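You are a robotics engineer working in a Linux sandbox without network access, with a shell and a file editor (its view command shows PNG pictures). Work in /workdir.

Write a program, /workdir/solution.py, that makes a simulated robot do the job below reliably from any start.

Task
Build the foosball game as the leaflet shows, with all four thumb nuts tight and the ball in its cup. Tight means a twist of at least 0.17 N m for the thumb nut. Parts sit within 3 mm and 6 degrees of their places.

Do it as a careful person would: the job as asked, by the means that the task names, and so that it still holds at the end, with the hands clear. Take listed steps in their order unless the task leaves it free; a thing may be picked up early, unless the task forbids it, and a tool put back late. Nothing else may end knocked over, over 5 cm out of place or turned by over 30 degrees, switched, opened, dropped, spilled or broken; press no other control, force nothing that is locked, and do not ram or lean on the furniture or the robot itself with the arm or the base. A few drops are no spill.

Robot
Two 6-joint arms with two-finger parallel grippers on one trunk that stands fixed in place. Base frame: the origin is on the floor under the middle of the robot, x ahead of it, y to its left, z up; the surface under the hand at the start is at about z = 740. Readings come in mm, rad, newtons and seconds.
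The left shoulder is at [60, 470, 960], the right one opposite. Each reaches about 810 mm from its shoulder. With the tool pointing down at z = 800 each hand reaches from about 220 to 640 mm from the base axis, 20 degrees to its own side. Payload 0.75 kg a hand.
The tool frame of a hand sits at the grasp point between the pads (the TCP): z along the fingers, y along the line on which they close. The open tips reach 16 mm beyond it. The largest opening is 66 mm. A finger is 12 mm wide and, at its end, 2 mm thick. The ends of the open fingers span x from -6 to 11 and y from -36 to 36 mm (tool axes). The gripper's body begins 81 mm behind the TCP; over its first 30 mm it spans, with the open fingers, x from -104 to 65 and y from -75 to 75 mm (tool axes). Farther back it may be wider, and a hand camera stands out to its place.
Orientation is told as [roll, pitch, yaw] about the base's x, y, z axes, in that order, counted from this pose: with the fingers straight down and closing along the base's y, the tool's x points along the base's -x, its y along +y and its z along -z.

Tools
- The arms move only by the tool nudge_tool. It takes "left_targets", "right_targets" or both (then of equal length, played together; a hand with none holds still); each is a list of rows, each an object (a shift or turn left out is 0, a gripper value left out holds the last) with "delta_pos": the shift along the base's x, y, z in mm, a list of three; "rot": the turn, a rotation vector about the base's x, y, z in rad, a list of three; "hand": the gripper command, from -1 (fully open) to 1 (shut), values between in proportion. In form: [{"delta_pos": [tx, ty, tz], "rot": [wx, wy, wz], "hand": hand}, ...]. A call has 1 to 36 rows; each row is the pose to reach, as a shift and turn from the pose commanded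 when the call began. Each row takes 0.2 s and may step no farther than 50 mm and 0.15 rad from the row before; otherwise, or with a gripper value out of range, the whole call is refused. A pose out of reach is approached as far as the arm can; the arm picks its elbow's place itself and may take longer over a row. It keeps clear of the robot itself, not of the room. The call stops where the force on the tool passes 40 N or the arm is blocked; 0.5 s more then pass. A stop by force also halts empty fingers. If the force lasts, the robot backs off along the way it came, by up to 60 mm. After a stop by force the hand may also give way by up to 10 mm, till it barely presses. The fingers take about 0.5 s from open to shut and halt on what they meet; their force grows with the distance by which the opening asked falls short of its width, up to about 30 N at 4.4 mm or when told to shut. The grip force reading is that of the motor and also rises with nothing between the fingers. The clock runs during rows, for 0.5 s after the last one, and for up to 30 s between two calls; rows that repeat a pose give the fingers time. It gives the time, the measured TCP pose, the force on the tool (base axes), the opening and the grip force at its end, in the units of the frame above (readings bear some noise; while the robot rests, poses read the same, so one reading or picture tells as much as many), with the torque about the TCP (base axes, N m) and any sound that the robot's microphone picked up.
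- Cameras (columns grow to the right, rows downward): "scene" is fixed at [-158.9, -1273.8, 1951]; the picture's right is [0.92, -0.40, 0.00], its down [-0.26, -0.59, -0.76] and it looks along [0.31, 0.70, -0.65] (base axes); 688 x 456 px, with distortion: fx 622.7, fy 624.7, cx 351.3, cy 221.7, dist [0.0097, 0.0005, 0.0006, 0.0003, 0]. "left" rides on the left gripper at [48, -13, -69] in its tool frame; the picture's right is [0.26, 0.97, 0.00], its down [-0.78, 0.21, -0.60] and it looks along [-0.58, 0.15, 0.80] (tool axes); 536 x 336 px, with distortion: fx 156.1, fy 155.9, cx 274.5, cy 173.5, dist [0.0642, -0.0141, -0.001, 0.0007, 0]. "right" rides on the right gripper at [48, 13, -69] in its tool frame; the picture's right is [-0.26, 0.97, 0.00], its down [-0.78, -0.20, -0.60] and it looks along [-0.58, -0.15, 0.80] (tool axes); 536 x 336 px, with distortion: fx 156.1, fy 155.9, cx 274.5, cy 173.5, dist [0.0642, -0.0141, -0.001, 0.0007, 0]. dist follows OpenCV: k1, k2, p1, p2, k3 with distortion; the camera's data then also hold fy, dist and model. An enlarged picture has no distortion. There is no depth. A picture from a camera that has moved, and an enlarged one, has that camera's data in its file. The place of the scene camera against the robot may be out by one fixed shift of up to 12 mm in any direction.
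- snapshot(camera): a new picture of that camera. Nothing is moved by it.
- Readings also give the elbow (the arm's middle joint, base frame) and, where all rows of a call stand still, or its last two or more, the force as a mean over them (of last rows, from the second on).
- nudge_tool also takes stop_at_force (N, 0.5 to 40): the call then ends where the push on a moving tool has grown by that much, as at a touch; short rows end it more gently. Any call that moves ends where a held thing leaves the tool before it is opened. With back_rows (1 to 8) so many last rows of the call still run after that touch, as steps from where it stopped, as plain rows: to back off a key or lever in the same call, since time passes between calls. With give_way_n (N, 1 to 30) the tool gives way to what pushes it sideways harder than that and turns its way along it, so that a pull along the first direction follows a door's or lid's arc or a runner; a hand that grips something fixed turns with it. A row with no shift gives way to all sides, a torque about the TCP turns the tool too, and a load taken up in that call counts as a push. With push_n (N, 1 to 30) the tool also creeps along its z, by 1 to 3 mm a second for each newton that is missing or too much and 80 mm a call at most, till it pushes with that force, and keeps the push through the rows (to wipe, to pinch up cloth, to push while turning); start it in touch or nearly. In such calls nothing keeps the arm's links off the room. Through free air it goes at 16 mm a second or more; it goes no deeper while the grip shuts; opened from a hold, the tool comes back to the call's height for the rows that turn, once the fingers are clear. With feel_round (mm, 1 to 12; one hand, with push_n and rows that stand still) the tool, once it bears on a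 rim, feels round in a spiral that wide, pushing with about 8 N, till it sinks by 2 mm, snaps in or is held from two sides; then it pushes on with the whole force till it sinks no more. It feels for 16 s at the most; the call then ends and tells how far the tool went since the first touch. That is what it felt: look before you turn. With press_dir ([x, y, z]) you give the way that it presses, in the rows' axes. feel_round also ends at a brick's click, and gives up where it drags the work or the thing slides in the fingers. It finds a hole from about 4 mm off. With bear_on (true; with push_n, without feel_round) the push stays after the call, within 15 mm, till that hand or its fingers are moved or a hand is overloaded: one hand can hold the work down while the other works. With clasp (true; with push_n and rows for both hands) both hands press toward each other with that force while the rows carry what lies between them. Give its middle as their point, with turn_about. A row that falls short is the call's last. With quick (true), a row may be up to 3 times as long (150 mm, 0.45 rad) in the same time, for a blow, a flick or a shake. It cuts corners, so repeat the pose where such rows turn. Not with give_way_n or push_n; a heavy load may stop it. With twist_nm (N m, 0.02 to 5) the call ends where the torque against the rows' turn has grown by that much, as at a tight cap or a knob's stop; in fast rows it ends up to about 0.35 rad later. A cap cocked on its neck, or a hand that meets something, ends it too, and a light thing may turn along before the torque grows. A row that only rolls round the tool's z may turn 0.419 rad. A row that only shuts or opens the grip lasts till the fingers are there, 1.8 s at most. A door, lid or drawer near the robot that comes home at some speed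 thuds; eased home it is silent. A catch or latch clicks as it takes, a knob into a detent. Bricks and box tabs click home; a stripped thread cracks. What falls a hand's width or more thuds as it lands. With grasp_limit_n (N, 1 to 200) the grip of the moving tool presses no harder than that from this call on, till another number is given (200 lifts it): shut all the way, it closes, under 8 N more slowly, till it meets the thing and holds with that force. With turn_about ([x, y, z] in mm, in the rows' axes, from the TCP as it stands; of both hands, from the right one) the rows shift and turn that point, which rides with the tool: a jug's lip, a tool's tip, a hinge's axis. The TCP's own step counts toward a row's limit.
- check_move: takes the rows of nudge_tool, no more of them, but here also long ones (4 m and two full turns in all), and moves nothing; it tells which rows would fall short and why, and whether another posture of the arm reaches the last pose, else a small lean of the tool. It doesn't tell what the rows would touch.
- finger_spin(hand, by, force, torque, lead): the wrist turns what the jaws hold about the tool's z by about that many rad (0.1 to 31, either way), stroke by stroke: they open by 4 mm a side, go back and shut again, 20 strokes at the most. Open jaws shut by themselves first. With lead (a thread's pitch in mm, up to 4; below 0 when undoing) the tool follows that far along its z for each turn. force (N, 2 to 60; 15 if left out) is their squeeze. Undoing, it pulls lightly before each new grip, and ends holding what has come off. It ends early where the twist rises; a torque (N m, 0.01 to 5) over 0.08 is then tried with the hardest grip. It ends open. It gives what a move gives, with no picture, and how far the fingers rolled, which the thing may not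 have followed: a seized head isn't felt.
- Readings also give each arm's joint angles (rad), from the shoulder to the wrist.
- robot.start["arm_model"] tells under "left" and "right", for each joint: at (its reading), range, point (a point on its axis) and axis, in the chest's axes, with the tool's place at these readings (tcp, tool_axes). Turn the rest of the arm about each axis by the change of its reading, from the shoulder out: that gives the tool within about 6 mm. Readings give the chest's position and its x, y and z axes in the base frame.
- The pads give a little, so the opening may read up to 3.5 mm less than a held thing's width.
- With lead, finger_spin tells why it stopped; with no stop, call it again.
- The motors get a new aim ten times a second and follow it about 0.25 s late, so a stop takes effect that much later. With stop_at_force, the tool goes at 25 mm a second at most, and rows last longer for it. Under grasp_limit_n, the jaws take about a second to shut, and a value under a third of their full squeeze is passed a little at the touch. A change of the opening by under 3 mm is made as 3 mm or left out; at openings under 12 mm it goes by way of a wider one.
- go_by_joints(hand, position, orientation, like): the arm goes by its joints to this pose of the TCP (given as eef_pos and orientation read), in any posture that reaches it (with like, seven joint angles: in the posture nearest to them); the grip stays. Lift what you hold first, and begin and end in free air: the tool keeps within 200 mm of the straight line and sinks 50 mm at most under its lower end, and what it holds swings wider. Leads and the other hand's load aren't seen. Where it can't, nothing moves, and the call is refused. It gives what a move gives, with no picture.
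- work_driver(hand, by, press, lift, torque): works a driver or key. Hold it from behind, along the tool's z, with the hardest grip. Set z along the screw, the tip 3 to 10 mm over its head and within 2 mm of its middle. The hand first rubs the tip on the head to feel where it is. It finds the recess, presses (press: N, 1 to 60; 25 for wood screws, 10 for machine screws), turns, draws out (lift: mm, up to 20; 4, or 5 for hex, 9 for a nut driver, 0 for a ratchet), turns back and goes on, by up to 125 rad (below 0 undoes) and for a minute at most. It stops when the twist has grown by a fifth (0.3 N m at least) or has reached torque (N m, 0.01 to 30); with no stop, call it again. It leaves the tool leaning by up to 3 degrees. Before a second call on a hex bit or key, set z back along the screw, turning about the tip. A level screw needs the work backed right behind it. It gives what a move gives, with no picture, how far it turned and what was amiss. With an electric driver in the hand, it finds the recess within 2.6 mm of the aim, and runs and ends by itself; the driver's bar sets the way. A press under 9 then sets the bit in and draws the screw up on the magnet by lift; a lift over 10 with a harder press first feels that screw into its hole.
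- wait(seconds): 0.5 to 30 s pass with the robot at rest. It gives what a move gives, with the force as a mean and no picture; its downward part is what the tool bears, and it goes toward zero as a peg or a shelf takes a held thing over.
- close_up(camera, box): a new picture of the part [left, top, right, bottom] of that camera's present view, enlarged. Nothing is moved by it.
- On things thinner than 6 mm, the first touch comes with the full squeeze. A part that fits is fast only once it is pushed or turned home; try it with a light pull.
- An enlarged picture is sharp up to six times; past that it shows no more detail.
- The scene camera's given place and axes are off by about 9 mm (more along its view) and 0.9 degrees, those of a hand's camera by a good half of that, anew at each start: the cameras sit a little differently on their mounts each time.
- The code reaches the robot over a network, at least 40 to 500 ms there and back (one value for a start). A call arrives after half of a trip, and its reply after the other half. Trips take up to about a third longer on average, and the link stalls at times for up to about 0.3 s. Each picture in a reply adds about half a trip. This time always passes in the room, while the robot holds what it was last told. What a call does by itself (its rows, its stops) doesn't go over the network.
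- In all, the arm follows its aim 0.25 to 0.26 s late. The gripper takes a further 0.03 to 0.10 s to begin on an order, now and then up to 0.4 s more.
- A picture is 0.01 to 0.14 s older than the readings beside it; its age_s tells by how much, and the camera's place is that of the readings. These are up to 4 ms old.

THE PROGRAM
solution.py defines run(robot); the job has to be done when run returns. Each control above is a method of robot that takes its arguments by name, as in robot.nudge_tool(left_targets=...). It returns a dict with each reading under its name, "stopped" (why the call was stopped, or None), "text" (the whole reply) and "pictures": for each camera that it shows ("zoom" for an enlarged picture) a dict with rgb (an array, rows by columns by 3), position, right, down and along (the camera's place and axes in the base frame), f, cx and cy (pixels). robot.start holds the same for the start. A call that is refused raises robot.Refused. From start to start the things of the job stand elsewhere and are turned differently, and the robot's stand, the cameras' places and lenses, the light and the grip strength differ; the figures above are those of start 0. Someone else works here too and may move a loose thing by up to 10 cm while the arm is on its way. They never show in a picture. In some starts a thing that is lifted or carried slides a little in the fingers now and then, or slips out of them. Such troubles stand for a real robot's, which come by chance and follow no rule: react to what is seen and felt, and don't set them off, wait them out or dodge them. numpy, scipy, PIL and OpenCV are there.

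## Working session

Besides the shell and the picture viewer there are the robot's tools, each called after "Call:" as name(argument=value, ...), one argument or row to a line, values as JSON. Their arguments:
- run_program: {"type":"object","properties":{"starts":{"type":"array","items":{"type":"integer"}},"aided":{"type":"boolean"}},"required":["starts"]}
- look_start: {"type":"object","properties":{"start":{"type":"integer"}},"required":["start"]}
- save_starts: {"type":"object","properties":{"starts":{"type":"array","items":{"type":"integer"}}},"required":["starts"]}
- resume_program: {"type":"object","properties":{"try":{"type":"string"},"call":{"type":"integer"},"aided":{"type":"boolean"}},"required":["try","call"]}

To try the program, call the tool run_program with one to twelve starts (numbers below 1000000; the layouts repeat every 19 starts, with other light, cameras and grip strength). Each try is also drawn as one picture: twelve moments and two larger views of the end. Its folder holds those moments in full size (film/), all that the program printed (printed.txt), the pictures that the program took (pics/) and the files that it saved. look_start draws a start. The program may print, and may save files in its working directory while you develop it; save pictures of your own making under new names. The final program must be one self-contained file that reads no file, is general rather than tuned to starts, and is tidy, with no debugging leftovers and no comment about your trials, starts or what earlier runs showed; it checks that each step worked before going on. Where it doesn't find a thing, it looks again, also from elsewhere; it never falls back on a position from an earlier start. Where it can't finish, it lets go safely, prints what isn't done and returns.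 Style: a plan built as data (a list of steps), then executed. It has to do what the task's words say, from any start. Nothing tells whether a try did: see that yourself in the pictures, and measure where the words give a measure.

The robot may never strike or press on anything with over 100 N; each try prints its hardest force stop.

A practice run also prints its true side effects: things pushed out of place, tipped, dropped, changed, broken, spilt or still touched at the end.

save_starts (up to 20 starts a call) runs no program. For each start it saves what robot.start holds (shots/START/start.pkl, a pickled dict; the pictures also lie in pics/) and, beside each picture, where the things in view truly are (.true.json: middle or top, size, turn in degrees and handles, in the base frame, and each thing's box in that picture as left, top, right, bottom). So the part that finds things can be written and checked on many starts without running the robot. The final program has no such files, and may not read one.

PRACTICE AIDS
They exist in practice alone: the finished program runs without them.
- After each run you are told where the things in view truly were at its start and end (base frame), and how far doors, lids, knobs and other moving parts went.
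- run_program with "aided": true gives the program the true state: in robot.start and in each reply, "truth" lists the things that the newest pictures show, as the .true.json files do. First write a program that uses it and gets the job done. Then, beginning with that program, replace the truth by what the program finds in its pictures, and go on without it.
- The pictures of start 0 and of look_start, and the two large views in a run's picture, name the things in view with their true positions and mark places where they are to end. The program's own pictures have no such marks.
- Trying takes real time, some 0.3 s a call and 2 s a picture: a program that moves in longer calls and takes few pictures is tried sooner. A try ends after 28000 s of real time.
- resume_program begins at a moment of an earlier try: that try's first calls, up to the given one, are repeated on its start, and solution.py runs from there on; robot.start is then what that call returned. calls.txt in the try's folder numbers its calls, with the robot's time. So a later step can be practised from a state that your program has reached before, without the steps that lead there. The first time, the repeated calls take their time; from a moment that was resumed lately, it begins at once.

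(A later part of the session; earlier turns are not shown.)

```bash
cd /workdir; cat src/a_geometry.py src/b_solids.py src/c_parts.py src/d_kinds.py
```

```text
"""Builds the table-top foosball game of the leaflet.

Every part is known as a small 3D model. The hand cameras fit these models to
the edges in their pictures, which tells where things lie and where the hands
truly are. The job is a list of steps (PLAN); each is planned from what is seen,
carried out and checked. Lengths are in mm, poses are 4 x 4 matrices.
"""
import functools
import itertools
import math

import cv2
import numpy as np
from scipy.ndimage import distance_transform_edt, maximum_filter1d
from scipy.spatial import ConvexHull
from scipy.spatial.transform import Rotation

# ---------------------------------------------------------------- poses

EX, EY, EZ = np.eye(3)
DOWN = np.diag([-1.0, 1.0, -1.0])
DEG = math.pi / 180


def unit(v):
    v = np.asarray(v, float)
    return v / np.maximum(np.linalg.norm(v, axis=-1, keepdims=True), 1e-12)


def norm(v):
    return float(np.linalg.norm(v))


def wrap(angle):
    return (angle + math.pi) % (2 * math.pi) - math.pi


def turn(vector):
    """The rotation matrix of a rotation vector."""
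    return cv2.Rodrigues(np.asarray(vector, float))[0]


def turn_vector(matrix):
    return Rotation.from_matrix(matrix[:3, :3]).as_rotvec()


def swing(a, b):
    """The shortest rotation that takes direction a to direction b."""
    axis = np.cross(a, b)
    if norm(axis) < 1e-9 and np.dot(a, b) < 0:
        return turn(math.pi * unit(np.cross(a, [0.3, 0.5, 0.8])))
    return turn(unit(axis) * math.atan2(norm(axis), np.dot(a, b)))


def pose(position=(0, 0, 0), rotation=None):
    result = np.eye(4)
    result[:3, 3] = position
    if rotation is not None:
        result[:3, :3] = rotation
    return result


def flat_pose(x, y, z, yaw=0.0):
    return pose((x, y, z), turn(EZ * yaw))


def inverse(p):
    return pose(-p[:3, :3].T @ p[:3, 3], p[:3, :3].T)


def apply(p, points):
    return np.asarray(points, float) @ p[:3, :3].T + p[:3, 3]


def shifted(p, shift):
    return pose(p[:3, 3] + shift, p[:3, :3])


def moved(p, twist):
    """The pose turned about its own origin by twist[:3] and shifted by twist[3:]."""
    return pose(p[:3, 3] + twist[3:], turn(twist[:3]) @ p[:3, :3])


def difference(a, b):
    """The twist that moves pose b to pose a."""
    return np.r_[turn_vector(a[:3, :3] @ b[:3, :3].T), a[:3, 3] - b[:3, 3]]


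def between(a, b, share):
    return moved(a, difference(b, a) * share)


def yaw_of(p):
    return math.atan2(p[1, 0] - p[0, 1], p[0, 0] + p[1, 1])


def levelled(p, height=None):
    """The pose with its z upright; its x keeps its heading."""
    return flat_pose(*p[:2, 3], p[2, 3] if height is None else height, math.atan2(p[1, 0], p[0, 0]))


def angle_between(a, b):
    return math.acos(float(np.clip(np.dot(a, b), -1, 1)))


def grid(*axes):
    """All combinations of these coordinates, as rows."""
    return np.stack(np.meshgrid(*axes, indexing="ij"), -1).reshape(-1, len(axes)).astype(float)


def block(low, high):
    """The eight corners of a box."""
    return grid(*zip(low, high))


def spins(count):
    """Evenly spaced turns about z, as poses."""
    return np.array([flat_pose(0, 0, 0, 2 * math.pi * k / count) for k in range(count)])


def spread(turns, shifts, axes=None, about=(0, 0, 0)):
    """The covariance of a twist: standard turns (degrees) and shifts along given axes.

    The turns are about the point that lies at the offset `about` from the pose's origin.
    """
    axes = np.eye(3) if axes is None else axes[:3, :3]
    w = (axes * np.broadcast_to(turns, 3) * DEG).T
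    v = (axes * np.broadcast_to(shifts, 3)).T
    modes = np.block([[w, np.cross(about, w)], [np.zeros((3, 3)), v]])
    return modes.T @ modes

# ---------------------------------------------------------------- solids

COLOURS = {
    "table": (146, 94, 57), "wood": (150, 95, 52), "board": (156, 122, 72), "pitch": (48, 100, 44),
    "red": (165, 48, 42), "blue": (64, 97, 155), "white": (230, 220, 203), "black": (50, 47, 43),
    "rail": (54, 66, 48), "steel": (150, 143, 133), "brass": (150, 108, 30), "yellow": (202, 165, 43),
    "skin": (225, 170, 130), "hole": (16, 15, 14), "finger": (54, 52, 50), "net": (165, 155, 140)}
MATERIAL = {name: index for index, name in enumerate(COLOURS)}
FACES = 26
SAMPLE_STEP = 1.5
CORNER, SIDE, RING, LINE = range(4)


class Solid:
    """A convex piece: its planes, and samples of the edges that a picture may show of it.

    An edge sample is a row: point, tangent, two normals, radius of the rounding, kind, number.
    """

    def __init__(self, material, corners, normals, edges):
        self.material = MATERIAL[material]
        self.corners = np.asarray(corners, float)
        normals = np.resize(normals, (FACES, 3))
        self.planes = np.c_[normals, (self.corners @ normals.T).max(0)]
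        self.centre = (self.corners.min(0) + self.corners.max(0)) / 2
        self.radius = np.linalg.norm(self.corners - self.centre, axis=1).max()
        self.edges = np.vstack(edges)


def edge_rows(points, tangent, first, second, radius, kind):
    count = len(points)
    vectors = [np.broadcast_to(v, (count, 3)) for v in (tangent, first, second)]
    return np.column_stack([points, *vectors, np.full(count, radius), np.full(count, kind),
                            np.arange(count) - count // 2])


def straight_edge(a, b, first, second, radius, kind):
    a, b = np.asarray(a, float), np.asarray(b, float)
    length = norm(b - a)
    count = int((length - 2 * radius * (kind == CORNER)) / SAMPLE_STEP)
    along = (np.arange(max(count, 0)) - (count - 1) / 2) * SAMPLE_STEP
    return edge_rows((a + b) / 2 + along[:, None] * unit(b - a), unit(b - a), first, second, radius, kind)


def around(radius):
    angles = np.linspace(0, 2 * math.pi, max(12, 4 * int(math.pi * radius / SAMPLE_STEP / 2)), endpoint=False)
    return np.cos(angles)[:, None], np.sin(angles)[:, None]


def hull(material, corners, rounding=0.0):
    corners = np.asarray(corners, float)
    shell = ConvexHull(corners)
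    normals = shell.equations[:, :3]
    edges = []
    for face, neighbours in enumerate(shell.neighbors):
        for other in neighbours:
            if other > face and normals[face] @ normals[other] < 0.999:
                a, b = corners[np.intersect1d(shell.simplices[face], shell.simplices[other])]
                edges.append(straight_edge(a, b, normals[face], normals[other], rounding, CORNER))
    return Solid(material, corners, np.unique(normals.round(6), axis=0), edges)


def box(material, xs, ys, zs, rounding=0.0):
    return hull(material, list(itertools.product(xs, ys, zs)), rounding)


def cylinder(material, a, b, radius, rounding=0.0, rims=True):
    a, b = np.asarray(a, float), np.asarray(b, float)
    axis = unit(b - a)
    u, v = swing(EZ, axis).T[:2]
    angles = np.linspace(0, 2 * math.pi, FACES - 2, endpoint=False)[:, None]
    ring = np.cos(angles) * u + np.sin(angles) * v
    edges = [straight_edge(a + rounding * axis, b - rounding * axis, side * axis, axis, radius, SIDE)
             for side in (-1, 1)]
    cos, sin = around(radius)
    out = cos * u + sin * v
    for end, normal in ((a, -axis), (b, axis)) if rims else ():
        edges.append(edge_rows(end + radius * out, np.cross(axis, out), out, normal, rounding, CORNER))
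    return Solid(material, np.vstack([a + radius * ring, b + radius * ring]), np.vstack([ring, axis, -axis]), edges)


def sphere(material, centre, radius):
    out = unit([p for p in itertools.product((-1, 0, 1), repeat=3) if any(p)])
    cos, sin = around(radius)
    rim = edge_rows(np.tile(centre, (len(cos), 1)), EZ, cos * EX + sin * EY, EZ, radius, RING)
    return Solid(material, np.asarray(centre) + radius * out, out, [rim])


def painted_line(points, width):
    return np.vstack([straight_edge(a, b, EZ, EZ, width, LINE) for a, b in zip(points, points[1:])])


def painted_circle(centre, radius, width):
    cos, sin = around(radius)
    return edge_rows(centre + radius * (cos * EX + sin * EY), cos * EY - sin * EX, EZ, EZ, width, LINE)


class Shape:
    """A rigid thing made of solids."""

    def __init__(self, solids, lines=()):
        self.planes = np.array([s.planes for s in solids])
        self.centres = np.array([s.centre for s in solids])
        self.radii = np.array([s.radius for s in solids])
        self.materials = np.array([s.material for s in solids])
        self.corners = np.vstack([s.corners for s in solids])
        self.edges = np.vstack([s.edges for s in solids] + list(lines))
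        self.low, self.high = self.corners.min(0), self.corners.max(0)
        self.middle, self.reach = (self.low + self.high) / 2, np.linalg.norm(self.corners, axis=1).max()

    def cast(self, origin, rays):
        """For unit rays from an origin: the distance, material and normal of the first hit."""
        offsets = self.centres - origin
        along = rays @ offsets.T
        ray, solid = np.nonzero((offsets ** 2).sum(1) - along ** 2 < self.radii ** 2)
        room = (self.planes[..., 3] - self.planes[..., :3] @ origin)[solid]
        slope = np.einsum("nfk,nk->nf", self.planes[solid, :, :3], rays[ray])
        meet = room / np.where(np.abs(slope) < 1e-9, 1e-9, slope)
        entries = np.where(slope <= -1e-9, meet, -np.inf)
        face, enter = entries.argmax(1), entries.max(1)
        hit = np.nonzero((enter < np.where(slope > -1e-9, meet, np.inf).min(1)) & (enter > 0))[0]
        hit = hit[np.argsort(-enter[hit])]
        distance, material, normal = np.full(len(rays), np.inf), np.zeros(len(rays), int), np.zeros((len(rays), 3))
        distance[ray[hit]] = enter[hit]
        material[ray[hit]] = self.materials[solid[hit]]
        normal[ray[hit]] = self.planes[solid[hit], face[hit], :3]
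        return distance, material, normal

    def clearance(self, points, limit):
        """How far each point lies outside the shape, up to a limit."""
        result = np.full(len(points), float(limit))
        near = np.nonzero(((points > self.low - limit) & (points < self.high + limit)).all(1))[0]
        squares = ((points[near, None] - self.centres) ** 2).sum(2)
        point, solid = np.nonzero(squares < (self.radii + limit) ** 2)
        planes = self.planes[solid]
        outside = np.einsum("nfk,nk->nf", planes[..., :3], points[near[point]]) - planes[..., 3]
        np.minimum.at(result, near[point], outside.max(1))
        return result


def cast(bodies, origin, rays):
    """First hits of rays among (shape, pose) pairs; what misses them all counts as table."""
    distance, material = np.full(len(rays), np.inf), np.full(len(rays), MATERIAL["table"])
    normal, owner = np.tile(EZ, (len(rays), 1)), np.full(len(rays), -1)
    for index, (shape, place) in enumerate(bodies):
        offset = place[:3, 3] - origin
        near = np.nonzero(offset @ offset - (rays @ offset) ** 2 < shape.reach ** 2)[0]
        if len(near):
            d, m, n = shape.cast(-offset @ place[:3, :3], rays[near] @ place[:3, :3])
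            closer = d < distance[near]
            near = near[closer]
            distance[near], material[near], owner[near] = d[closer], m[closer], index
            normal[near] = n[closer] @ place[:3, :3].T
    return distance, material, normal, owner


def from_above(shape, place, points):
    """The height and material of a shape over points (x, y); -inf where it is not."""
    eye = np.r_[points.mean(0), 2e5]
    rays = unit(np.c_[points, np.full(len(points), place[2, 3])] - eye)
    distance, material, _ = shape.cast(apply(inverse(place), eye), rays @ place[:3, :3])
    return eye[2] + distance * rays[:, 2], material


# ---------------------------------------------------------------- the parts

TABLE = 740.0
BOARD = 8.0
WALL_TOP, PITCH_LEVEL, POCKET_FLOOR, ROD_LEVEL, CUP_FLOOR = 82.0, 28.0, 25.0, 73.7, 56.4
STUD, STUD_TOP, PIN_TOP = (70.0, 79.0), 103.0, 91.0
RAIL_HEIGHT, RAIL_TOP, BALL_RADIUS = 12.0, 94.0, 9.0
SIDES = (-1, 1)


def cabinet_shape():
    """x runs to the blue end, the cup hangs on the -y side, the origin is on the table."""
    top, pitch = WALL_TOP, PITCH_LEVEL
    solids = [box("pitch", (-135.3, 135.3), (-73, 73), (24, pitch)), box("wood", (-135, 135), (-73, 73), (16, 24)),
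              box("wood", (-13.3, 13.3), (-111.7, -108.2), (53, 63.5), 0.6),
              box("wood", (-13.3, 13.3), (-88.5, -84), (53, 63.5), 0.6),
              box("wood", (-13.3, 13.3), (-111.7, -84), (53, CUP_FLOOR), 0.6)]
    lines = [painted_line([(0, -73, pitch), (0, 73, pitch)], 1.2), painted_circle(EZ * pitch, 24, 1.2)]
    cuts = [-147] + [x + s * 4.35 for x in (-105, -35, 35, 105) for s in SIDES] + [147]
    for s in SIDES:
        wall = (s * 72.9, s * 85)
        solids += [box("wood", (-147, 147), wall, (15.6, 70.6), 1.0),
                   box("red" if s < 0 else "blue", (s * 102.45, s * 135.3), (-29.4, 29.4), (27, pitch + 0.05)),
                   box("wood", (s * 135, s * 174.4), (-33.3, 33.3), (18, POCKET_FLOOR), 1.0),
                   box("wood", (s * 168.5, s * 174.4), (-33.3, 33.3), (23, 33.6), 1.0),
                   box("wood", (s * 9.8, s * 13.3), (-111.7, -84), (53, 63.5), 0.6)]
        for a, b in zip(cuts[::2], cuts[1::2]):
            profile = ((a, 68), (b, 68), (a, top - 2.2), (b, top - 2.2), (a + 2.2, top), (b - 2.2, top))
            solids.append(hull("wood", [(x, y, z) for y in wall for x, z in profile], 0.5))
        lines.append(painted_line([(s * x, y, pitch) for x, y in
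                                   ((135, 46.65), (83.7, 46.65), (83.7, -46.65), (135, -46.65))], 1.2))
        for t in SIDES:
            stud = np.array([s * STUD[0], t * STUD[1], 0])
            solids += [box("wood", (s * 134.8, s * 147), (t * 27.7, t * 76), (15.6, top), 1.0),
                       box("wood", (s * 145, s * 174.4), (t * 27.5, t * 33.3), (23, 33.6), 1.0),
                       box("wood", (s * 122, s * 147), (t * 60, t * 85), (0, 16), 1.0),
                       cylinder("steel", stud + EZ * (top - 1), stud + EZ * STUD_TOP, 3.05, 1.0),
                       cylinder("brass", (s * 141, t * 43, top - 1), (s * 141, t * 43, PIN_TOP), 2.55, 2.0)]
    return Shape(solids, lines)


def goal_shape():
    """Open toward -x."""
    solids = [box("white", (-16, 16), (-27, 27), heights, 0.6) for heights in ((0, 3), (47, 50))]
    solids.append(box("net", (14, 15.5), (-24, 24), (3, 47)))
    for s in SIDES:
        solids.append(box("net", (-13, 13), (s * 25, s * 26.5), (3, 47)))
        solids += [box("white", (t * 13, t * 16), (s * 24, s * 27), (1, 49), 0.6) for t in SIDES]
    return Shape(solids)


def nut_shape():
    return Shape([cylinder("black", EZ * 4.8, EZ * 16, 12, 0.2), cylinder("brass", EZ * 0, EZ * 4.8, 7.7, 0.2),
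                  cylinder("hole", EZ * -0.05, EZ * 16.05, 3.25)])


def bar_shape(colour):
    """Along x."""
    solids = [box(colour, (-54, 54), (-8, 8), (0, 10.8), 0.8), cylinder("steel", (-33, 0, 19.5), (33, 0, 19.5), 1.2)]
    for s in SIDES:
        solids += [box(colour, (s * 30.8, s * 34.8), (-2.6, 2.6), (10, 25), 0.6),
                   cylinder("hole", (s * 43, 0, -0.05), (s * 43, 0, 10.85), 3.0)]
    solids += [cylinder("white", (x - 3.9, 0, 19.5), (x + 3.9, 0, 19.5), 5, 3.8) for x in range(-18, 19, 9)]
    return Shape(solids)


def rail_shape():
    return Shape([box("rail", (-147, 147), (-9, 9), (0, RAIL_HEIGHT), 0.8)]
                 + [cylinder("hole", (s * STUD[0], 0, -0.05), (s * STUD[0], 0, RAIL_HEIGHT + 0.05), 3.4) for s in SIDES])


def rod_shape(colour, men):
    """Along x with the handle at -x; the origin is on the axis, between the bumpers."""
    solids = [cylinder("steel", EX * -107, EX * 111, 3.25, 0.3), cylinder(colour, EX * -159, EX * -107, 8.3, 1.5)]
    solids += [cylinder("black", EX * (s * 54.2), EX * (s * 60.6), 6.55, 1.0) for s in SIDES]
    for x in men:
        solids += [box(colour, (x - 8.75, x + 8.75), (-5.8, 5.8), (-13.5, 8.1), 2.0),
                   box("white", (x - 7, x + 7), (-5.05, 5.05), (-24.3, -12.5), 1.5),
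                   box(colour, (x - 4.45, x + 4.45), (-3.6, 3.6), (-37.5, -23.5), 1.0),
                   box("black", (x - 4.9, x + 4.9), (-4.25, 4.25), (-41.8, -37.1), 1.0), sphere("skin", (x, 0, 14.3), 6)]
    return Shape(solids)


def tray_shape():
    solids = [box("board", (-160, 160), (-109, 109), (0, BOARD), 0.5), box("board", (124, 146), (-51, -29), (7, 13), 0.5)]
    solids += [box("board", (s * 89, s * 101), (33, 98), (7, 16), 0.5) for s in SIDES]
    solids += [cylinder("board", (x, y, 7), (x, y, 20), 2.2) for x in (-128, -83) for y in (-12, -68)]
    return Shape(solids)


def rack_shape():
    return Shape([box("board", (-160, 160), (-108, 108), (0, BOARD), 0.5)]
                 + [box("board", (s * 71, s * 81), (-100, 100), (7, 61), 0.5) for s in SIDES])


def leaflet_shape():
    """It faces -x and leans back on a flat foot; the origin is under its lower edge."""
    return Shape([hull("white", [(x + d, y, z) for x, z in ((0, 1), (140, 266)) for y in (-210, 210) for d in (0, 4)]),
                  box("net", (4, 190), (-210, 210), (0, 2))])


def finger_shape(margin=0.0):
    """The finger on the +y side, with its tip's inner face at y = 0."""
    m = margin
    return Shape([hull("finger", [(x, y, 16 + m) for x in (-2.2 - m, 7.6 + m) for y in (-m, 1.7 + m)]
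                       + [(x, y, -44) for x in (-21.4 - m, 20.5 + m) for y in (4.7 - m, 25 + m)])])


CABINET = cabinet_shape()
FINGER, FINGER_SHADOW = finger_shape(), finger_shape(1.5)


class Kind:
    """What is known of one sort of thing.

    key: the colour that gives it away. rests: the directions in it that may point up.
    twins: in how many turns about z it is the same. grips: point, closing line, width, cost.
    gates: on its way down to its place, at which height which points must be how well aimed.
    rolls: by how much it may be turned about x when it is put in its place.
    play: how far off along x, y and z it may seem when it is in its place.
    square: it is large and stands level on the table, about square to the robot.
    """

    def __init__(self, name, shape, key, count=1, rests=(EZ,), twins=1, grips=(), gates=(), rolls=(0,),
                 play=2.3, square=False):
        self.name, self.shape, self.key, self.count, self.square = name, shape, MATERIAL[key], count, square
        self.rests, self.twins, self.grips, self.gates, self.play = unit(rests), spins(twins), grips, gates, play
        self.bulk = grid(*(np.linspace(a, b, int((b - a) / 20) + 2) for a, b in zip(shape.low, shape.high)))
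        self.rolls = np.array([pose(rotation=turn(EX * roll * DEG)) for roll in rolls])

    def resting(self, up):
        """Its pose on a level at height 0 with this direction up."""
        rotation = swing(up, EZ)
        return pose(-EZ * (self.shape.corners @ rotation[2]).min(), rotation)


class Thing:
    """One thing on the table, at the pose where it was last seen."""

    def __init__(self, kind, place):
        self.kind, self.pose = kind, place

    @property
    def body(self):
        return self.kind.shape, self.pose

    @property
    def middle(self):
        return apply(self.pose, self.kind.shape.middle)

    def corners(self, margin=0.0):
        return apply(self.pose, block(self.kind.shape.low - margin, self.kind.shape.high + margin))


def rod_kind(colour, role):
    men = (0,) if role == "keeper" else (-34, 34)
    places = (-40, -30, -20, 22) if role == "keeper" else (-14, -5, 5, 14)
    grips = [(EX * x, turn(EX * roll * DEG) @ EY, 7, 0.015 * abs(x + 20)) for x in places for roll in range(0, 180, 15)]
    return Kind(f"{colour} {role} rod", rod_shape(colour, men), colour, rests=(EZ, EY, -EY), grips=grips,
                gates=[(11.3, [(s * 79, 0, 0, 1, 3.0) for s in SIDES])], rolls=range(-30, 31, 15), play=(2.3, 4, 4))


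def bar_kind(colour):
    grips = [((x, 0, 7), EY, 16, 0.02 * abs(x)) for x in range(-24, 25, 12)] + [((0, 0, 12), EZ, 24.5, 1.0)]
    return Kind(f"{colour} score bar", bar_shape(colour), colour, rests=(EZ, (0, 1, 0.2)), twins=2, grips=grips,
                gates=[(9.0, [(s * 43, 0, 1, 1, 1.5) for s in SIDES])])


GOAL = Kind("goal", goal_shape(), "white", 2, (EZ, EY, EX),
            grips=[((x, 0, 44), EY, 54, 0.02 * abs(x)) for x in (-8, 0, 5, 9)]
            + [((0, y, 46), EX, 32, 0.5 + 0.02 * abs(y)) for y in (-12, 0, 12)],
            gates=[(57.0, [(-11, 0, 0, 1, 0.8), (-16, 0, 0, 1, 0.8)]),
                   (8.6, [(16, s * 27, 1, 0, 0.9) for s in SIDES] + [(16, 0, 0, 1, 0.7)])])
RODS = {(colour, role): rod_kind(colour, role) for colour in ("red", "blue") for role in ("keeper", "forward")}
RAIL = Kind("rail", rail_shape(), "rail", 2, twins=2,
            grips=[((x, 0, 7), EY, 18, 0.0005 * x * x) for x in range(-54, 55, 18)],
            gates=[(21.0, [(s * STUD[0], 0, 1, 1, 1.2) for s in SIDES])])
NUT = Kind("thumb nut", nut_shape(), "black", 4, (EZ, (0.74, 0, 0.67), EX, -EZ), 24,
           grips=[(EZ * 10.4, EY, 24, 0.0)], gates=[(3.0, [(0, 0, 1, 1, 0.85)])])
BARS = {colour: bar_kind(colour) for colour in ("red", "blue")}
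BALL = Kind("ball", Shape([sphere("yellow", (0, 0, 0), BALL_RADIUS)]), "yellow", twins=24, grips=[((0, 0, 0), EY, 18, 0.0)])
FRAME = Kind("cabinet", CABINET, "pitch")
LEAFLET = Kind("leaflet", leaflet_shape(), "white", square=True)
TRAY = Kind("tray", tray_shape(), "board", square=True)
RACK = Kind("rack", rack_shape(), "board", square=True)
PARTS = [RAIL, *BARS.values(), *RODS.values(), GOAL, NUT, BALL]
PIN = Kind("pin", Shape([cylinder("steel", EZ * -9, EZ * 0, 2.8)]), "steel", twins=24, grips=[(EZ * -2.5, EY, 5.5, 0.0)])
PINS = np.array([(s * x, t * y, z) for x, y, z in ((*STUD, STUD_TOP), (141, 43, PIN_TOP)) for s in SIDES for t in SIDES])


# ---------------------------------------------------------------- the plan

class Step:
    """Puts a thing in its seat, given in the cabinet's frame. Steps of one stage may go in any order.

    The thing is let go `above` its seat; a screwed thing is then turned down and tightened.
    """

    def __init__(self, stage, title, kind, seat, above=0.0, screwed=False):
        self.stage, self.title, self.kind, self.screwed = stage, title, kind, screwed
        self.seat = flat_pose(*seat[:3], seat[3] * DEG)
        self.release = shifted(self.seat, EZ * above)


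PLAN = [
    Step(1, "goal at the red end", GOAL, (-151.8, 0, POCKET_FLOOR, 180)),
    Step(1, "goal at the blue end", GOAL, (151.8, 0, POCKET_FLOOR, 0)),
    Step(2, "red keeper rod", RODS["red", "keeper"], (-105, 0, ROD_LEVEL, 90)),
    Step(2, "red forward rod", RODS["red", "forward"], (35, 0, ROD_LEVEL, 90)),
    Step(3, "blue keeper rod", RODS["blue", "keeper"], (105, 0, ROD_LEVEL, -90)),
    Step(3, "blue forward rod", RODS["blue", "forward"], (-35, 0, ROD_LEVEL, -90)),
    Step(4, "rail on the cup's side", RAIL, (0, -STUD[1], WALL_TOP, 0)),
    Step(4, "rail on the plain side", RAIL, (0, STUD[1], WALL_TOP, 0)),
    Step(5, "nut at the red end, cup's side", NUT, (-STUD[0], -STUD[1], RAIL_TOP, 0), above=6.0, screwed=True),
    Step(5, "nut at the blue end, cup's side", NUT, (STUD[0], -STUD[1], RAIL_TOP, 0), above=6.0, screwed=True),
    Step(5, "nut at the red end, plain side", NUT, (-STUD[0], STUD[1], RAIL_TOP, 0), above=6.0, screwed=True),
    Step(5, "nut at the blue end, plain side", NUT, (STUD[0], STUD[1], RAIL_TOP, 0), above=6.0, screwed=True),
    Step(6, "red score bar", BARS["red"], (-141, 0, WALL_TOP, 90)),
    Step(6, "blue score bar", BARS["blue"], (141, 0, WALL_TOP, 90)),
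    Step(7, "ball in its cup", BALL, (0, -98.3, CUP_FLOOR + BALL_RADIUS, 0), above=5.0),
]
```

```bash
cd /workdir; cat src/e_vision.py src/f_finding.py
```

```text
# ---------------------------------------------------------------- pictures

def features(rgb):
    """Red against green, blue against green, and brightness, all as logarithms."""
    r, g, b = np.moveaxis(np.log(np.asarray(rgb, np.float32) + 10), -1, 0)
    return np.stack([r - g, b - g, (r + g + b) / 5], -1)


LOOKS = features(list(COLOURS.values()))


class View:
    """One picture, without distortion, and the pose of its camera (x right, y down, z along)."""

    def __init__(self, picture):
        rgb = np.asarray(picture["rgb"])
        self.f, self.centre = float(picture["f"]), np.array([picture["cx"], picture["cy"]], float)
        self.size = np.array(rgb.shape[1::-1])
        if np.any(picture.get("dist", 0)):
            given = np.array([[self.f, 0, self.centre[0]], [0, picture.get("fy", self.f), self.centre[1]], [0, 0, 1]])
            wanted = np.array([[self.f, 0, self.centre[0]], [0, self.f, self.centre[1]], [0, 0, 1]])
            maps = cv2.initUndistortRectifyMap(given, np.asarray(picture["dist"], float), None, wanted,
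                                               tuple(self.size), cv2.CV_32FC1)
            rgb = cv2.remap(rgb, *maps, cv2.INTER_LINEAR, borderMode=cv2.BORDER_REPLICATE)
        self.rgb = rgb
        self.image = features(cv2.GaussianBlur(rgb.astype(np.float32), (0, 0), 0.7))
        axes = np.array([picture["right"], picture["down"], picture["along"]], float).T
        self.pose = pose(picture["position"], Rotation.from_matrix(axes).as_matrix())
        self.fingers, self.tint = [], np.zeros(3)

    @property
    def eye(self):
        return self.pose[:3, 3]

    def project(self, points):
        x, y, depth = np.moveaxis((points - self.eye) @ self.pose[:3, :3], -1, 0)
        scale = self.f / np.maximum(depth, 1.0)
        return np.stack([x * scale + self.centre[0], y * scale + self.centre[1]], -1), depth

    def rays(self, pixels):
        flat = (np.asarray(pixels, float) - self.centre) / self.f
        return unit(np.concatenate([flat, np.ones(flat.shape[:-1] + (1,))], -1) @ self.pose[:3, :3].T)

    def on_level(self, pixels, height):
        rays = self.rays(pixels)
        return self.eye + rays * ((height - self.eye[2]) / np.minimum(rays[..., 2:], -0.02))

    def shows(self, pixels, margin=2):
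        return ((pixels > margin) & (pixels < self.size - 1 - margin)).all(-1)

    def may_show(self, points, reach):
        """Whether anything within some reach of these points is in the picture."""
        pixels, depth = self.project(points)
        return self.shows(pixels, -1.5 * reach * self.f / np.maximum(depth, 1.0)[..., None])

    def sample(self, pixels):
        pixels = np.asarray(pixels, np.float32)
        return cv2.remap(self.image, pixels[..., 0], pixels[..., 1], cv2.INTER_LINEAR, borderMode=cv2.BORDER_REPLICATE)

    def blockers(self):
        return [(shape, self.pose @ place) for shape, place in self.fingers]


class Outline:
    """The edge points of a shape that a view should show, and how each should look."""

    def __init__(self, view, shape, place, others=(), most=500):
        self.view = view
        rows = shape.edges
        eye = apply(inverse(place), view.eye)
        point, tangent, first, second = rows[:, 0:3], rows[:, 3:6].copy(), rows[:, 6:9], rows[:, 9:12]
        radius, kind, number = rows[:, 12:13], rows[:, 13], rows[:, 14].astype(int)
        sight = eye - point
        facing_first, facing_second = (sight * first).sum(1) > 0, (sight * second).sum(1) > 0
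        across = unit(np.cross(tangent, sight))

        middle = unit(first + second)
        outward = across * np.sign((across * middle).sum(1, keepdims=True))
        outward = np.where((facing_first & facing_second)[:, None], middle, outward)
        inset = (first + second) / (1 + (first * second).sum(1, keepdims=True) + 1e-6)
        seen = np.where((kind == CORNER)[:, None], point + radius * (outward - inset), point)

        curved = (kind == SIDE) | (kind == RING)
        toward = unit(sight - (kind == SIDE)[:, None] * tangent * (sight * tangent).sum(1, keepdims=True))
        u = unit(np.cross(toward, [0.36, 0.48, 0.8]))
        outward = np.where((kind == RING)[:, None], first[:, :1] * u + first[:, 1:2] * np.cross(toward, u),
                           np.cross(first, toward))
        sine = np.clip(radius / np.maximum((sight * toward).sum(1, keepdims=True), 1e-6), 0, 1)
        seen = np.where(curved[:, None], point + radius * (outward * np.sqrt(1 - sine ** 2) + toward * sine), seen)
        tangent[kind == RING] = np.cross(toward, outward)[kind == RING]
        sharp = np.where(curved[:, None], seen, point)

        pixel, depth = view.project(apply(place, seen))
        step = view.project(apply(place, seen + tangent * SAMPLE_STEP))[0] - pixel
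        length = np.linalg.norm(step, axis=1)
        keep = (curved | facing_first | facing_second) & (depth > 20) & view.shows(pixel) & (length > 0.08)
        spacing = max(3.0, length[keep].sum() / (2.5 * most))
        keep &= number % np.ceil(spacing / np.maximum(length, 0.08)).astype(int) == 0
        seen, sharp, pixel, depth, kind = seen[keep], apply(place, sharp[keep]), pixel[keep], depth[keep], kind[keep]
        normal = unit(step[keep]) @ np.array([[0.0, 1.0], [-1.0, 0.0]])
        width = radius[keep, 0] * view.f / depth

        count = len(seen)
        base = view.project(sharp)[0]
        aside = normal * np.where(curved[keep], 1.5 + 0.12 * width, 1.5)[:, None]
        rays = view.rays(np.vstack([base, base - aside, base + aside]))
        bodies = [(shape, place)] + list(others) + view.blockers()
        distance, material, facing, owner = (v.reshape((3, count) + v.shape[1:]) for v in cast(bodies, view.eye, rays))
        own = np.linalg.norm(sharp - view.eye, axis=1)
        slack = np.where(curved[keep], 0.8 + 0.6 * radius[keep, 0], 0.6)
        hidden = ((owner[1:] != 0) & (distance[1:] < own - 4)).any(0)
        change = LOOKS[material[2]] - LOOKS[material[1]]
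        contrast = np.linalg.norm(change, axis=1)
        crease = ((facing[1] * facing[2]).sum(1) < 0.8) & (width < 4)
        stepped = np.abs(np.minimum(distance[1], 1e4) - np.minimum(distance[2], 1e4)) > 12
        keep = (distance[0] > own - slack) & ~hidden & ((contrast > 0.3) | crease | stepped | (kind == LINE))

        self.points, self.normal, self.width = seen[keep], normal[keep], width[keep]
        self.leeway = np.hypot(1.2, 0.25 * view.f / depth[keep])
        self.line, self.plain = kind[keep] == LINE, (contrast[keep] <= 0.3) & (kind[keep] != LINE)
        change = np.where(self.line[:, None], LOOKS[MATERIAL["white"]] - LOOKS[MATERIAL["pitch"]], change[keep])
        contrast = np.maximum(np.linalg.norm(change, axis=1), 1e-6)
        self.direction = change / contrast[:, None]
        self.expected = np.select([self.plain, self.line], [0.12, np.clip(self.width / 5, 0.1, 0.5)], 0.45 * contrast)
        mirroring = (kind == SIDE) & (material[1:] == MATERIAL["steel"]).any(0)
        self.weight = np.select([mirroring[keep], self.plain], [0.12, 0.3], 1.0)

    def __len__(self):
        return len(self.points)

    def profiles(self, place, radius):
        """How much the picture looks like each edge, at whole pixels along its normal."""
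        pixel = self.view.project(apply(place, self.points))[0]
        gap = np.where(self.line, np.maximum(1.8, self.width), 1.2)[:, None, None]
        centres = pixel[:, None] + np.arange(-radius, radius + 1)[:, None] * self.normal[:, None]
        along = (self.normal @ np.array([[0.0, -1.2], [1.2, 0.0]]))[:, None]
        before, here, after = (
            (self.view.sample(centres + side * gap * self.normal[:, None] + along)
             + self.view.sample(centres + side * gap * self.normal[:, None] - along)) / 2 for side in (-1, 0, 1))
        change = np.where(self.line[:, None, None], here - (before + after) / 2, after - before)
        response = np.einsum("nsk,nk->ns", change, self.direction)
        response[self.plain] = np.linalg.norm(change[self.plain], axis=2) - 0.02
        return np.maximum(response / self.expected[:, None], 0) * self.view.shows(centres, 1)

    def slopes(self, place):
        """How far each point moves along its normal, in pixels, for each part of a twist."""
        view = self.view
        world = apply(place, self.points)
        pixel, depth = view.project(world)
        back = -(self.normal * (pixel - view.centre)).sum(1, keepdims=True)
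        gradient = np.hstack([self.normal * view.f, back]) @ view.pose[:3, :3].T / depth[:, None]
        return np.hstack([np.cross(world - place[:3, 3], gradient), gradient])

    def matches(self, place, radius):
        """The offset of the best edge near each point, and its strength from 0 to 1."""
        profile = self.profiles(place, radius + 1)
        inner = profile[:, 1:-1]
        peak = (inner >= profile[:, :-2]) & (inner > profile[:, 2:])
        nearness = np.exp(-0.5 * (np.arange(-radius, radius + 1) / (0.8 * radius)) ** 2)
        best = (np.tanh(inner) * peak * nearness).argmax(1)
        rows = np.arange(len(best))
        low, top, high = (profile[rows, best + k] for k in range(3))
        fine = np.clip((high - low) / np.maximum(2 * (2 * top - low - high), 1e-6), -0.5, 0.5)
        return best - radius + fine, np.clip(1.6 * top - 0.3, 0, 1) * peak[rows, best]


class Fit:
    """A fitted pose; `share` of its `count` expected edge points were found."""

    def __init__(self, place, share=0.0, count=0.0, information=None):
        self.pose, self.share, self.count = place, share, count
        self.information = np.zeros((6, 6)) if information is None else information


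def search(outlines, place, root, offset):
    """The best node of a grid over the doubt that is left, and the doubt that remains after it."""
    slopes = np.vstack([o.slopes(place) for o in outlines]) @ root
    values, vectors = np.linalg.eigh(slopes.T @ slopes / len(slopes))
    sizes = np.sqrt(np.maximum(values, 1e-9))
    step = 1.5
    while np.prod(2 * np.floor(2.2 * sizes / step + 0.3) + 1) > 4000:
        step *= 1.15
    halves = np.floor(2.2 * sizes / step + 0.3)
    nodes = np.stack(np.meshgrid(*[np.arange(-h, h + 1) * step / s for h, s in zip(halves, sizes)]), -1).reshape(-1, 6)
    nodes = nodes[(nodes ** 2).sum(1) < 9] @ vectors.T
    radius = int(min(3 * norm(sizes) + step + 2, 110))
    profiles = np.vstack([np.minimum(o.profiles(place, radius), 1) * o.weight[:, None] for o in outlines])
    profiles = maximum_filter1d(profiles, 2 * int(step * 0.6) + 1, axis=1)
    profiles = cv2.blur(profiles.astype(np.float32), (2 * int(step * 0.5) + 1, 1))
    index = np.clip(np.rint(nodes @ slopes.T).astype(int) + radius, 0, 2 * radius)
    score = profiles[np.arange(len(slopes)), index].mean(1) - 0.006 * ((nodes + offset) ** 2).sum(1)
    return root @ nodes[score.argmax()], root @ vectors * np.minimum(1, 0.7 * step / sizes), norm(np.minimum(sizes, step))


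def fit(views, shape, start, doubt, others=(), most=450):
    """Fits a shape to the edges in the views, from a start pose whose twist has the covariance `doubt`."""
    doubt = doubt + spread(0.01, 0.01)
    prior, first_root = np.linalg.inv(doubt), np.linalg.cholesky(doubt)
    place, root = start, first_root
    views = [view for view in views if view.may_show(start[:3, 3], shape.reach)]

    def look(points):
        found = (Outline(view, shape, place, others, points) for view in views)
        return [o for o in found if len(o) >= 4]

    for _ in range(4):
        outlines = look(min(most, 220))
        if not outlines:
            return Fit(start)
        twist, root, left = search(outlines, place, root, np.linalg.solve(first_root, difference(place, start)))
        place = moved(place, twist)
        if left < 4.5:
            break
    for stage, (radius, scale) in enumerate(((5, 2.0), (4, 1.2), (3, 0.8), (3, 0.6))):
        if stage % 2 == 0:
            outlines = look(most)
            if not outlines:
                return Fit(start)
        offset, strength = np.hstack([o.matches(place, radius) for o in outlines])
        slopes = np.vstack([o.slopes(place) for o in outlines])
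        trust = np.hstack([o.weight for o in outlines])
        gain = min(1.0, 40 / max((trust * strength).sum(), 1)) / 0.5 ** 2
        twist, away = np.zeros(6), difference(place, start)
        for _ in range(4):
            weight = gain * trust * strength / (1 + ((offset - slopes @ twist) / scale) ** 2)
            information = slopes.T @ (slopes * weight[:, None])
            twist = np.linalg.solve(information + prior, slopes.T @ (weight * offset) - prior @ away)
        place = moved(place, twist)
    found = strength * np.exp(-0.5 * ((offset - slopes @ twist) / np.hstack([o.leeway for o in outlines])) ** 2)
    return Fit(place, float(found @ trust / trust.sum()), float(trust.sum()), information)



# ---------------------------------------------------------------- finding things by their colours

class Colours:
    """How much each pixel of a view looks like each material, from 0 to 1."""

    def __init__(self, view, masks=()):
        self.view = view
        weights = np.float32([1, 1, 0.7]) / 0.09
        image, looks = (view.image - view.tint).astype(np.float32) * weights, LOOKS * weights
        gaps = (looks ** 2).sum(1) - 2 * image @ looks.T
        self.maps = np.exp((gaps.min(-1, keepdims=True) - gaps) / 2).astype(np.float16)
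        columns, rows = np.arange(2, view.size[0], 4), np.arange(2, view.size[1], 4)
        rays = view.rays(grid(columns, rows))
        covered = (cast(view.blockers() + list(masks), view.eye, rays)[3] >= 0) | (rays[:, 2] > -0.45)
        covered = cv2.dilate(covered.reshape(len(columns), -1).T.astype(np.uint8), np.ones((3, 3)))
        self.free = np.pad(cv2.resize(covered, tuple(view.size), interpolation=cv2.INTER_NEAREST)[1:-1, 1:-1] == 0, 1)
        self.maps *= self.free[..., None]

    def at(self, pixels, materials):
        """The likeness at these pixels, and whether they are in sight."""
        x, y = (np.clip(pixels[..., k] + 0.5, 0, self.view.size[k] - 1).astype(np.int32) for k in (0, 1))
        index = y * int(self.view.size[0]) + x
        return self.maps.take(index * len(COLOURS) + materials), self.free.take(index)

    def patch(self, shape, place, most):
        """A grid of pixels over a body, as columns and rows."""
        pixels = self.view.project(apply(place, block(shape.low - 4, shape.high + 4)))[0]
        low, high = np.clip(pixels.min(0), 0, self.view.size), np.clip(pixels.max(0), 0, self.view.size)
        stride = int(math.sqrt(np.prod(high - low) / most)) + 1
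        return [np.arange(int(a), int(b), stride) for a, b in zip(low, high)], stride

    def claim(self, shape, place):
        """Takes away the colours that this body explains."""
        (xs, ys), stride = self.patch(shape, place, 20000)
        _, shown, _, owner = cast([(shape, place)], self.view.eye, self.view.rays(grid(xs, ys)))
        for material in np.unique(shown[owner == 0]):
            mask = np.zeros(self.free.shape, np.uint8)
            x, y = grid(xs, ys)[(owner == 0) & (shown == material)].astype(int).T
            mask[y, x] = 1
            self.maps[cv2.dilate(mask, np.ones((stride + 3, stride + 3))) > 0, material] = 0

    def seeds(self, kind):
        """Pixels in patches of a kind's key colour that aren't far too wide for it."""
        core = cv2.erode((self.maps[..., kind.key] > 0.7).astype(np.uint8), np.ones((2, 2)))[::2, ::2]
        width = 1.2 * np.median(kind.shape.high - kind.shape.low) * self.view.f / (self.view.eye[2] - TABLE)
        wide = cv2.morphologyEx(core, cv2.MORPH_OPEN, np.ones((int(width) + 3,) * 2))
        return 2.0 * np.argwhere(core > cv2.dilate(wide, np.ones((5, 5))))[:, ::-1]


class Pattern:
    """Points on top of a resting thing with their colours, and a ring round it that lacks its key colour."""

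    def __init__(self, kind, up):
        self.rest = kind.resting(up)
        corners = apply(self.rest, kind.shape.corners)[:, :2]
        self.step = float(np.clip(np.ptp(corners, axis=0).min() / 4.5, 4, 12))
        cell = self.step / 4
        xs, ys = (np.arange(low - 3 * self.step, high + 3 * self.step, cell) for low, high in zip(corners.min(0), corners.max(0)))
        height, material = from_above(kind.shape, self.rest, grid(xs, ys))
        points, solid = np.c_[grid(xs, ys), height], np.isfinite(height)

        def depth(mask):
            return distance_transform_edt(mask.reshape(len(xs), -1)).ravel() * cell

        groups = []
        for shown in np.unique(material[solid]):
            inside = depth(solid & (material == shown))
            if inside.max() >= 2.4 and (shown not in UNSURE or shown == np.bincount(material[solid]).argmax() == MATERIAL["net"]):
                count = int(np.clip(math.sqrt((inside > 0).sum()) * cell / 2, 5, 30))
                groups.append((scattered(points[inside >= min(inside.max(), self.step) * 0.55], count), shown, 1))
            if shown == kind.key:
                self.anchor = points[np.argmax(np.minimum(inside, 2 * self.step) - 0.02 * np.linalg.norm(points, axis=1).clip(0, 400))]
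        gap = depth(~solid)
        ring = scattered(points[(gap > 0.9 * self.step) & (gap < 1.4 * self.step), :2], 28)
        nearest = np.linalg.norm(ring[:, None] - points[solid, :2], axis=2).argmin(1)
        groups.append((np.c_[ring, points[solid, 2][nearest]], kind.key, -1))
        order = np.argsort(np.hstack([np.linspace(0, 1, len(group[0])) for group in groups]), kind="stable")
        self.points = (np.vstack([group[0] for group in groups]) - self.anchor)[order]
        self.materials, self.signs = (np.hstack([np.full(len(g[0]), g[k]) for g in groups])[order] for k in (1, 2))
        self.reach = np.linalg.norm(self.points[:, :2], axis=1).max()
        same = len(kind.twins) if up[2] ** 2 > 0.99 and (len(kind.twins) > 2 or norm(self.anchor[:2]) < self.step) else 1
        most = 40 * DEG if kind.square else math.pi / same
        self.yaws = np.arange(-most, most, np.clip(1.2 * self.step / self.reach, 1.5 * DEG, 30 * DEG))

    def scores(self, colours, anchors, yaws, most=None):
        x, y, z = self.points[:most].T
        cos, sin = np.cos(yaws)[:, None], np.sin(yaws)[:, None]
        points = anchors[:, None] + np.stack([cos * x - sin * y, sin * x + cos * y, z + 0 * cos], -1)
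        likeness, seen = totals = np.zeros((2,) + points.shape[:2], np.float32)
        for c in colours:
            near = c.view.may_show(anchors, 0.4 * self.reach)
            totals[:, near] += c.at(c.view.project(points[near])[0], self.materials[:most])
        mean, inside = (likeness + 0.04) / (seen + 0.1), self.signs[:most] > 0
        return mean[:, inside].mean(1) - 0.6 * mean[:, ~inside].mean(1)

    def guesses(self, colours, seeds, level, near):
        """The best scores with their poses, for a thing that rests at this level."""
        anchors = np.vstack([c.view.on_level(pixels, level + self.anchor[2]) for c, pixels in zip(colours, seeds)])
        anchors = anchors[np.linalg.norm(anchors[:, :2] - near[0][:2], axis=1) < near[1]]
        anchors = anchors[np.unique(np.rint(anchors[:, :2] / self.step), axis=0, return_index=True)[1]]
        anchors, yaws = np.repeat(anchors, len(self.yaws), 0), np.tile(self.yaws, len(anchors))
        for most, keep in ((10, 4000), (24, 600), (None, 200)):
            scores = np.hstack([self.scores(colours, anchors[k:k + 20000], yaws[k:k + 20000], most)
                                for k in range(0, len(yaws) + 1, 20000)])
            best = np.argsort(-scores)[:keep]
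            scores, anchors, yaws = scores[best], anchors[best], yaws[best]
        return [(score, flat_pose(*anchor, yaw) @ shifted(self.rest, -self.anchor))
                for score, anchor, yaw in zip(scores, anchors, yaws)]


UNSURE = [MATERIAL[name] for name in ("steel", "net", "hole", "brass", "skin")]


def scattered(points, count):
    """Some of the points, each as far as can be from those before it."""
    chosen, gaps = [0], np.full(len(points), np.inf)
    while len(chosen) < min(count, len(points)):
        gaps = np.minimum(gaps, np.linalg.norm(points - points[chosen[-1]], axis=1))
        chosen.append(gaps.argmax())
    return points[chosen]


@functools.lru_cache(maxsize=None)
def patterns(kind):
    return [Pattern(kind, up) for up in kind.rests]


def likeness(colours, kind, place, others):
    """How well the colours in and round a thing's outline agree with this pose, up to 1.

    Every patch of the thing counts alike, however small it shows.
    """
    values, cells, spill = [np.zeros(0)], [np.zeros((0, 3))], 0.0
    for c in colours:
        (xs, ys), stride = c.patch(kind.shape, place, 6000)
        if min(len(xs), len(ys)) < 3:
            continue
        rays = c.view.rays(grid(xs, ys))
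        distance, shown, _, owner = cast([(kind.shape, place)] + list(others), c.view.eye, rays)
        value, seen = c.at(grid(xs, ys), np.where(owner == 0, shown, kind.key))
        inside = seen & (owner == 0) & ~np.isin(shown, UNSURE)
        beside = distance_transform_edt((owner != 0).reshape(len(xs), -1)).ravel()
        beside = seen & (beside * stride > 1.5) & (beside < 5) & ((owner < 0) | (shown != kind.key))
        spill += value[beside].sum(dtype=float)
        points = apply(inverse(place), c.view.eye + rays[inside] * distance[inside, None])
        values.append(value[inside])
        cells.append(np.c_[np.rint(points[:, :2] / (kind.shape.reach / 4)), shown[inside] == kind.key])
    values, cell = np.hstack(values), np.unique(np.vstack(cells), axis=0, return_inverse=True)[1].ravel()
    counts = np.bincount(cell)
    weights = np.minimum(counts, 25)
    return float(np.bincount(cell, values) / counts @ weights / (weights.sum() + 5) * len(values) / (len(values) + spill + 1))


def loose_doubt(kind, place, angle, shift, eye):
    """The doubt about a thing's pose: an angle in degrees, a shift in mm, and twice that toward the eye."""
    middle = apply(place, kind.shape.middle)
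    return (spread(min(angle, 2.5 * shift / kind.shape.reach / DEG), shift, about=middle - place[:3, 3])
            + spread(0, (0, 0, 2 * shift), axes=swing(EZ, unit(eye - middle))))


def in_sight(colours, kind, place):
    """The share of a thing that at least one of the views shows."""
    points = apply(place @ inverse(patterns(kind)[0].rest), patterns(kind)[0].points + patterns(kind)[0].anchor)
    return np.any([c.at(c.view.project(points)[0], 0)[1] for c in colours], axis=0).mean()


def find(kind, colours, known, near, levels=(0, 14, 28)):
    """The best-looking thing of this kind that isn't among the known bodies: its quality and pose.

    `near` is a point and a radius.
    """
    seeds = [c.seeds(kind) for c in colours]
    guesses = [(score - 0.03 * (pattern is not patterns(kind)[0]), place) for pattern in patterns(kind)
               for level in ((0,) if kind.square else levels) for score, place in pattern.guesses(colours, seeds, TABLE + level, near)]
    guesses.sort(key=lambda guess: -guess[0])
    tried, best = [], (0.0, None)
    for score, place in guesses:
        if len(tried) == (4 if kind.shape.reach > 100 else 10) or score < max(0.3, guesses[0][0] - 0.3 - 0.2 * (best[0] < 0.6)):
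            break
        middle = apply(place, kind.shape.middle)
        there = [p for p in tried if norm(middle - apply(p, kind.shape.middle)) < 20]
        if len(there) > 3 or any(p[2, :3] @ place[2, :3] > 0.8 and (len(kind.twins) > 1 and p[2, 2] > 0.9 or p[:3, 0] @ place[:3, 0] > 0.7)
                                 for p in there):
            continue
        tried.append(place)
        best_placed = sorted(colours, key=lambda c: norm(c.view.eye - middle) - 1e3 * in_sight([c], kind, place))[:3]
        eye = best_placed[0].view.eye
        doubt = (spread((0.4, 0.4, 3), (12, 20, 2), place) if kind.square
                 else loose_doubt(kind, place, 8, 0.7 * patterns(kind)[0].step, eye))
        found = fit([c.view for c in best_placed], kind.shape, place, doubt, known)
        quality = math.sqrt(found.share * likeness(best_placed, kind, found.pose, known))
        quality *= min(1.0, in_sight(colours, kind, found.pose) / (0.4 if kind.square else 0.8))
        if quality > best[0]:
            best = quality, found.pose
    return best


def find_all(kinds, colours, known, near):
    """One thing for each kind of the list, as far as they show; the surest takes its pixels first."""
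    kinds, known, things, offers = list(kinds), list(known), [], {}
    while kinds:
        offers = {kind: offers.get(kind) or find(kind, colours, known, near) for kind in set(kinds)}
        kind = max(offers, key=lambda k: offers[k][0])
        quality, place = offers[kind]
        if quality < 0.5:
            break
        things.append(Thing(kind, place))
        record("found", None, kind=kind, quality=quality, pose=place)
        kinds.remove(kind)
        known.append(things[-1].body)
        for c in colours:
            c.claim(*known[-1])
        offers = {other: offer for other, offer in offers.items() if other.key != kind.key}
    return things
```

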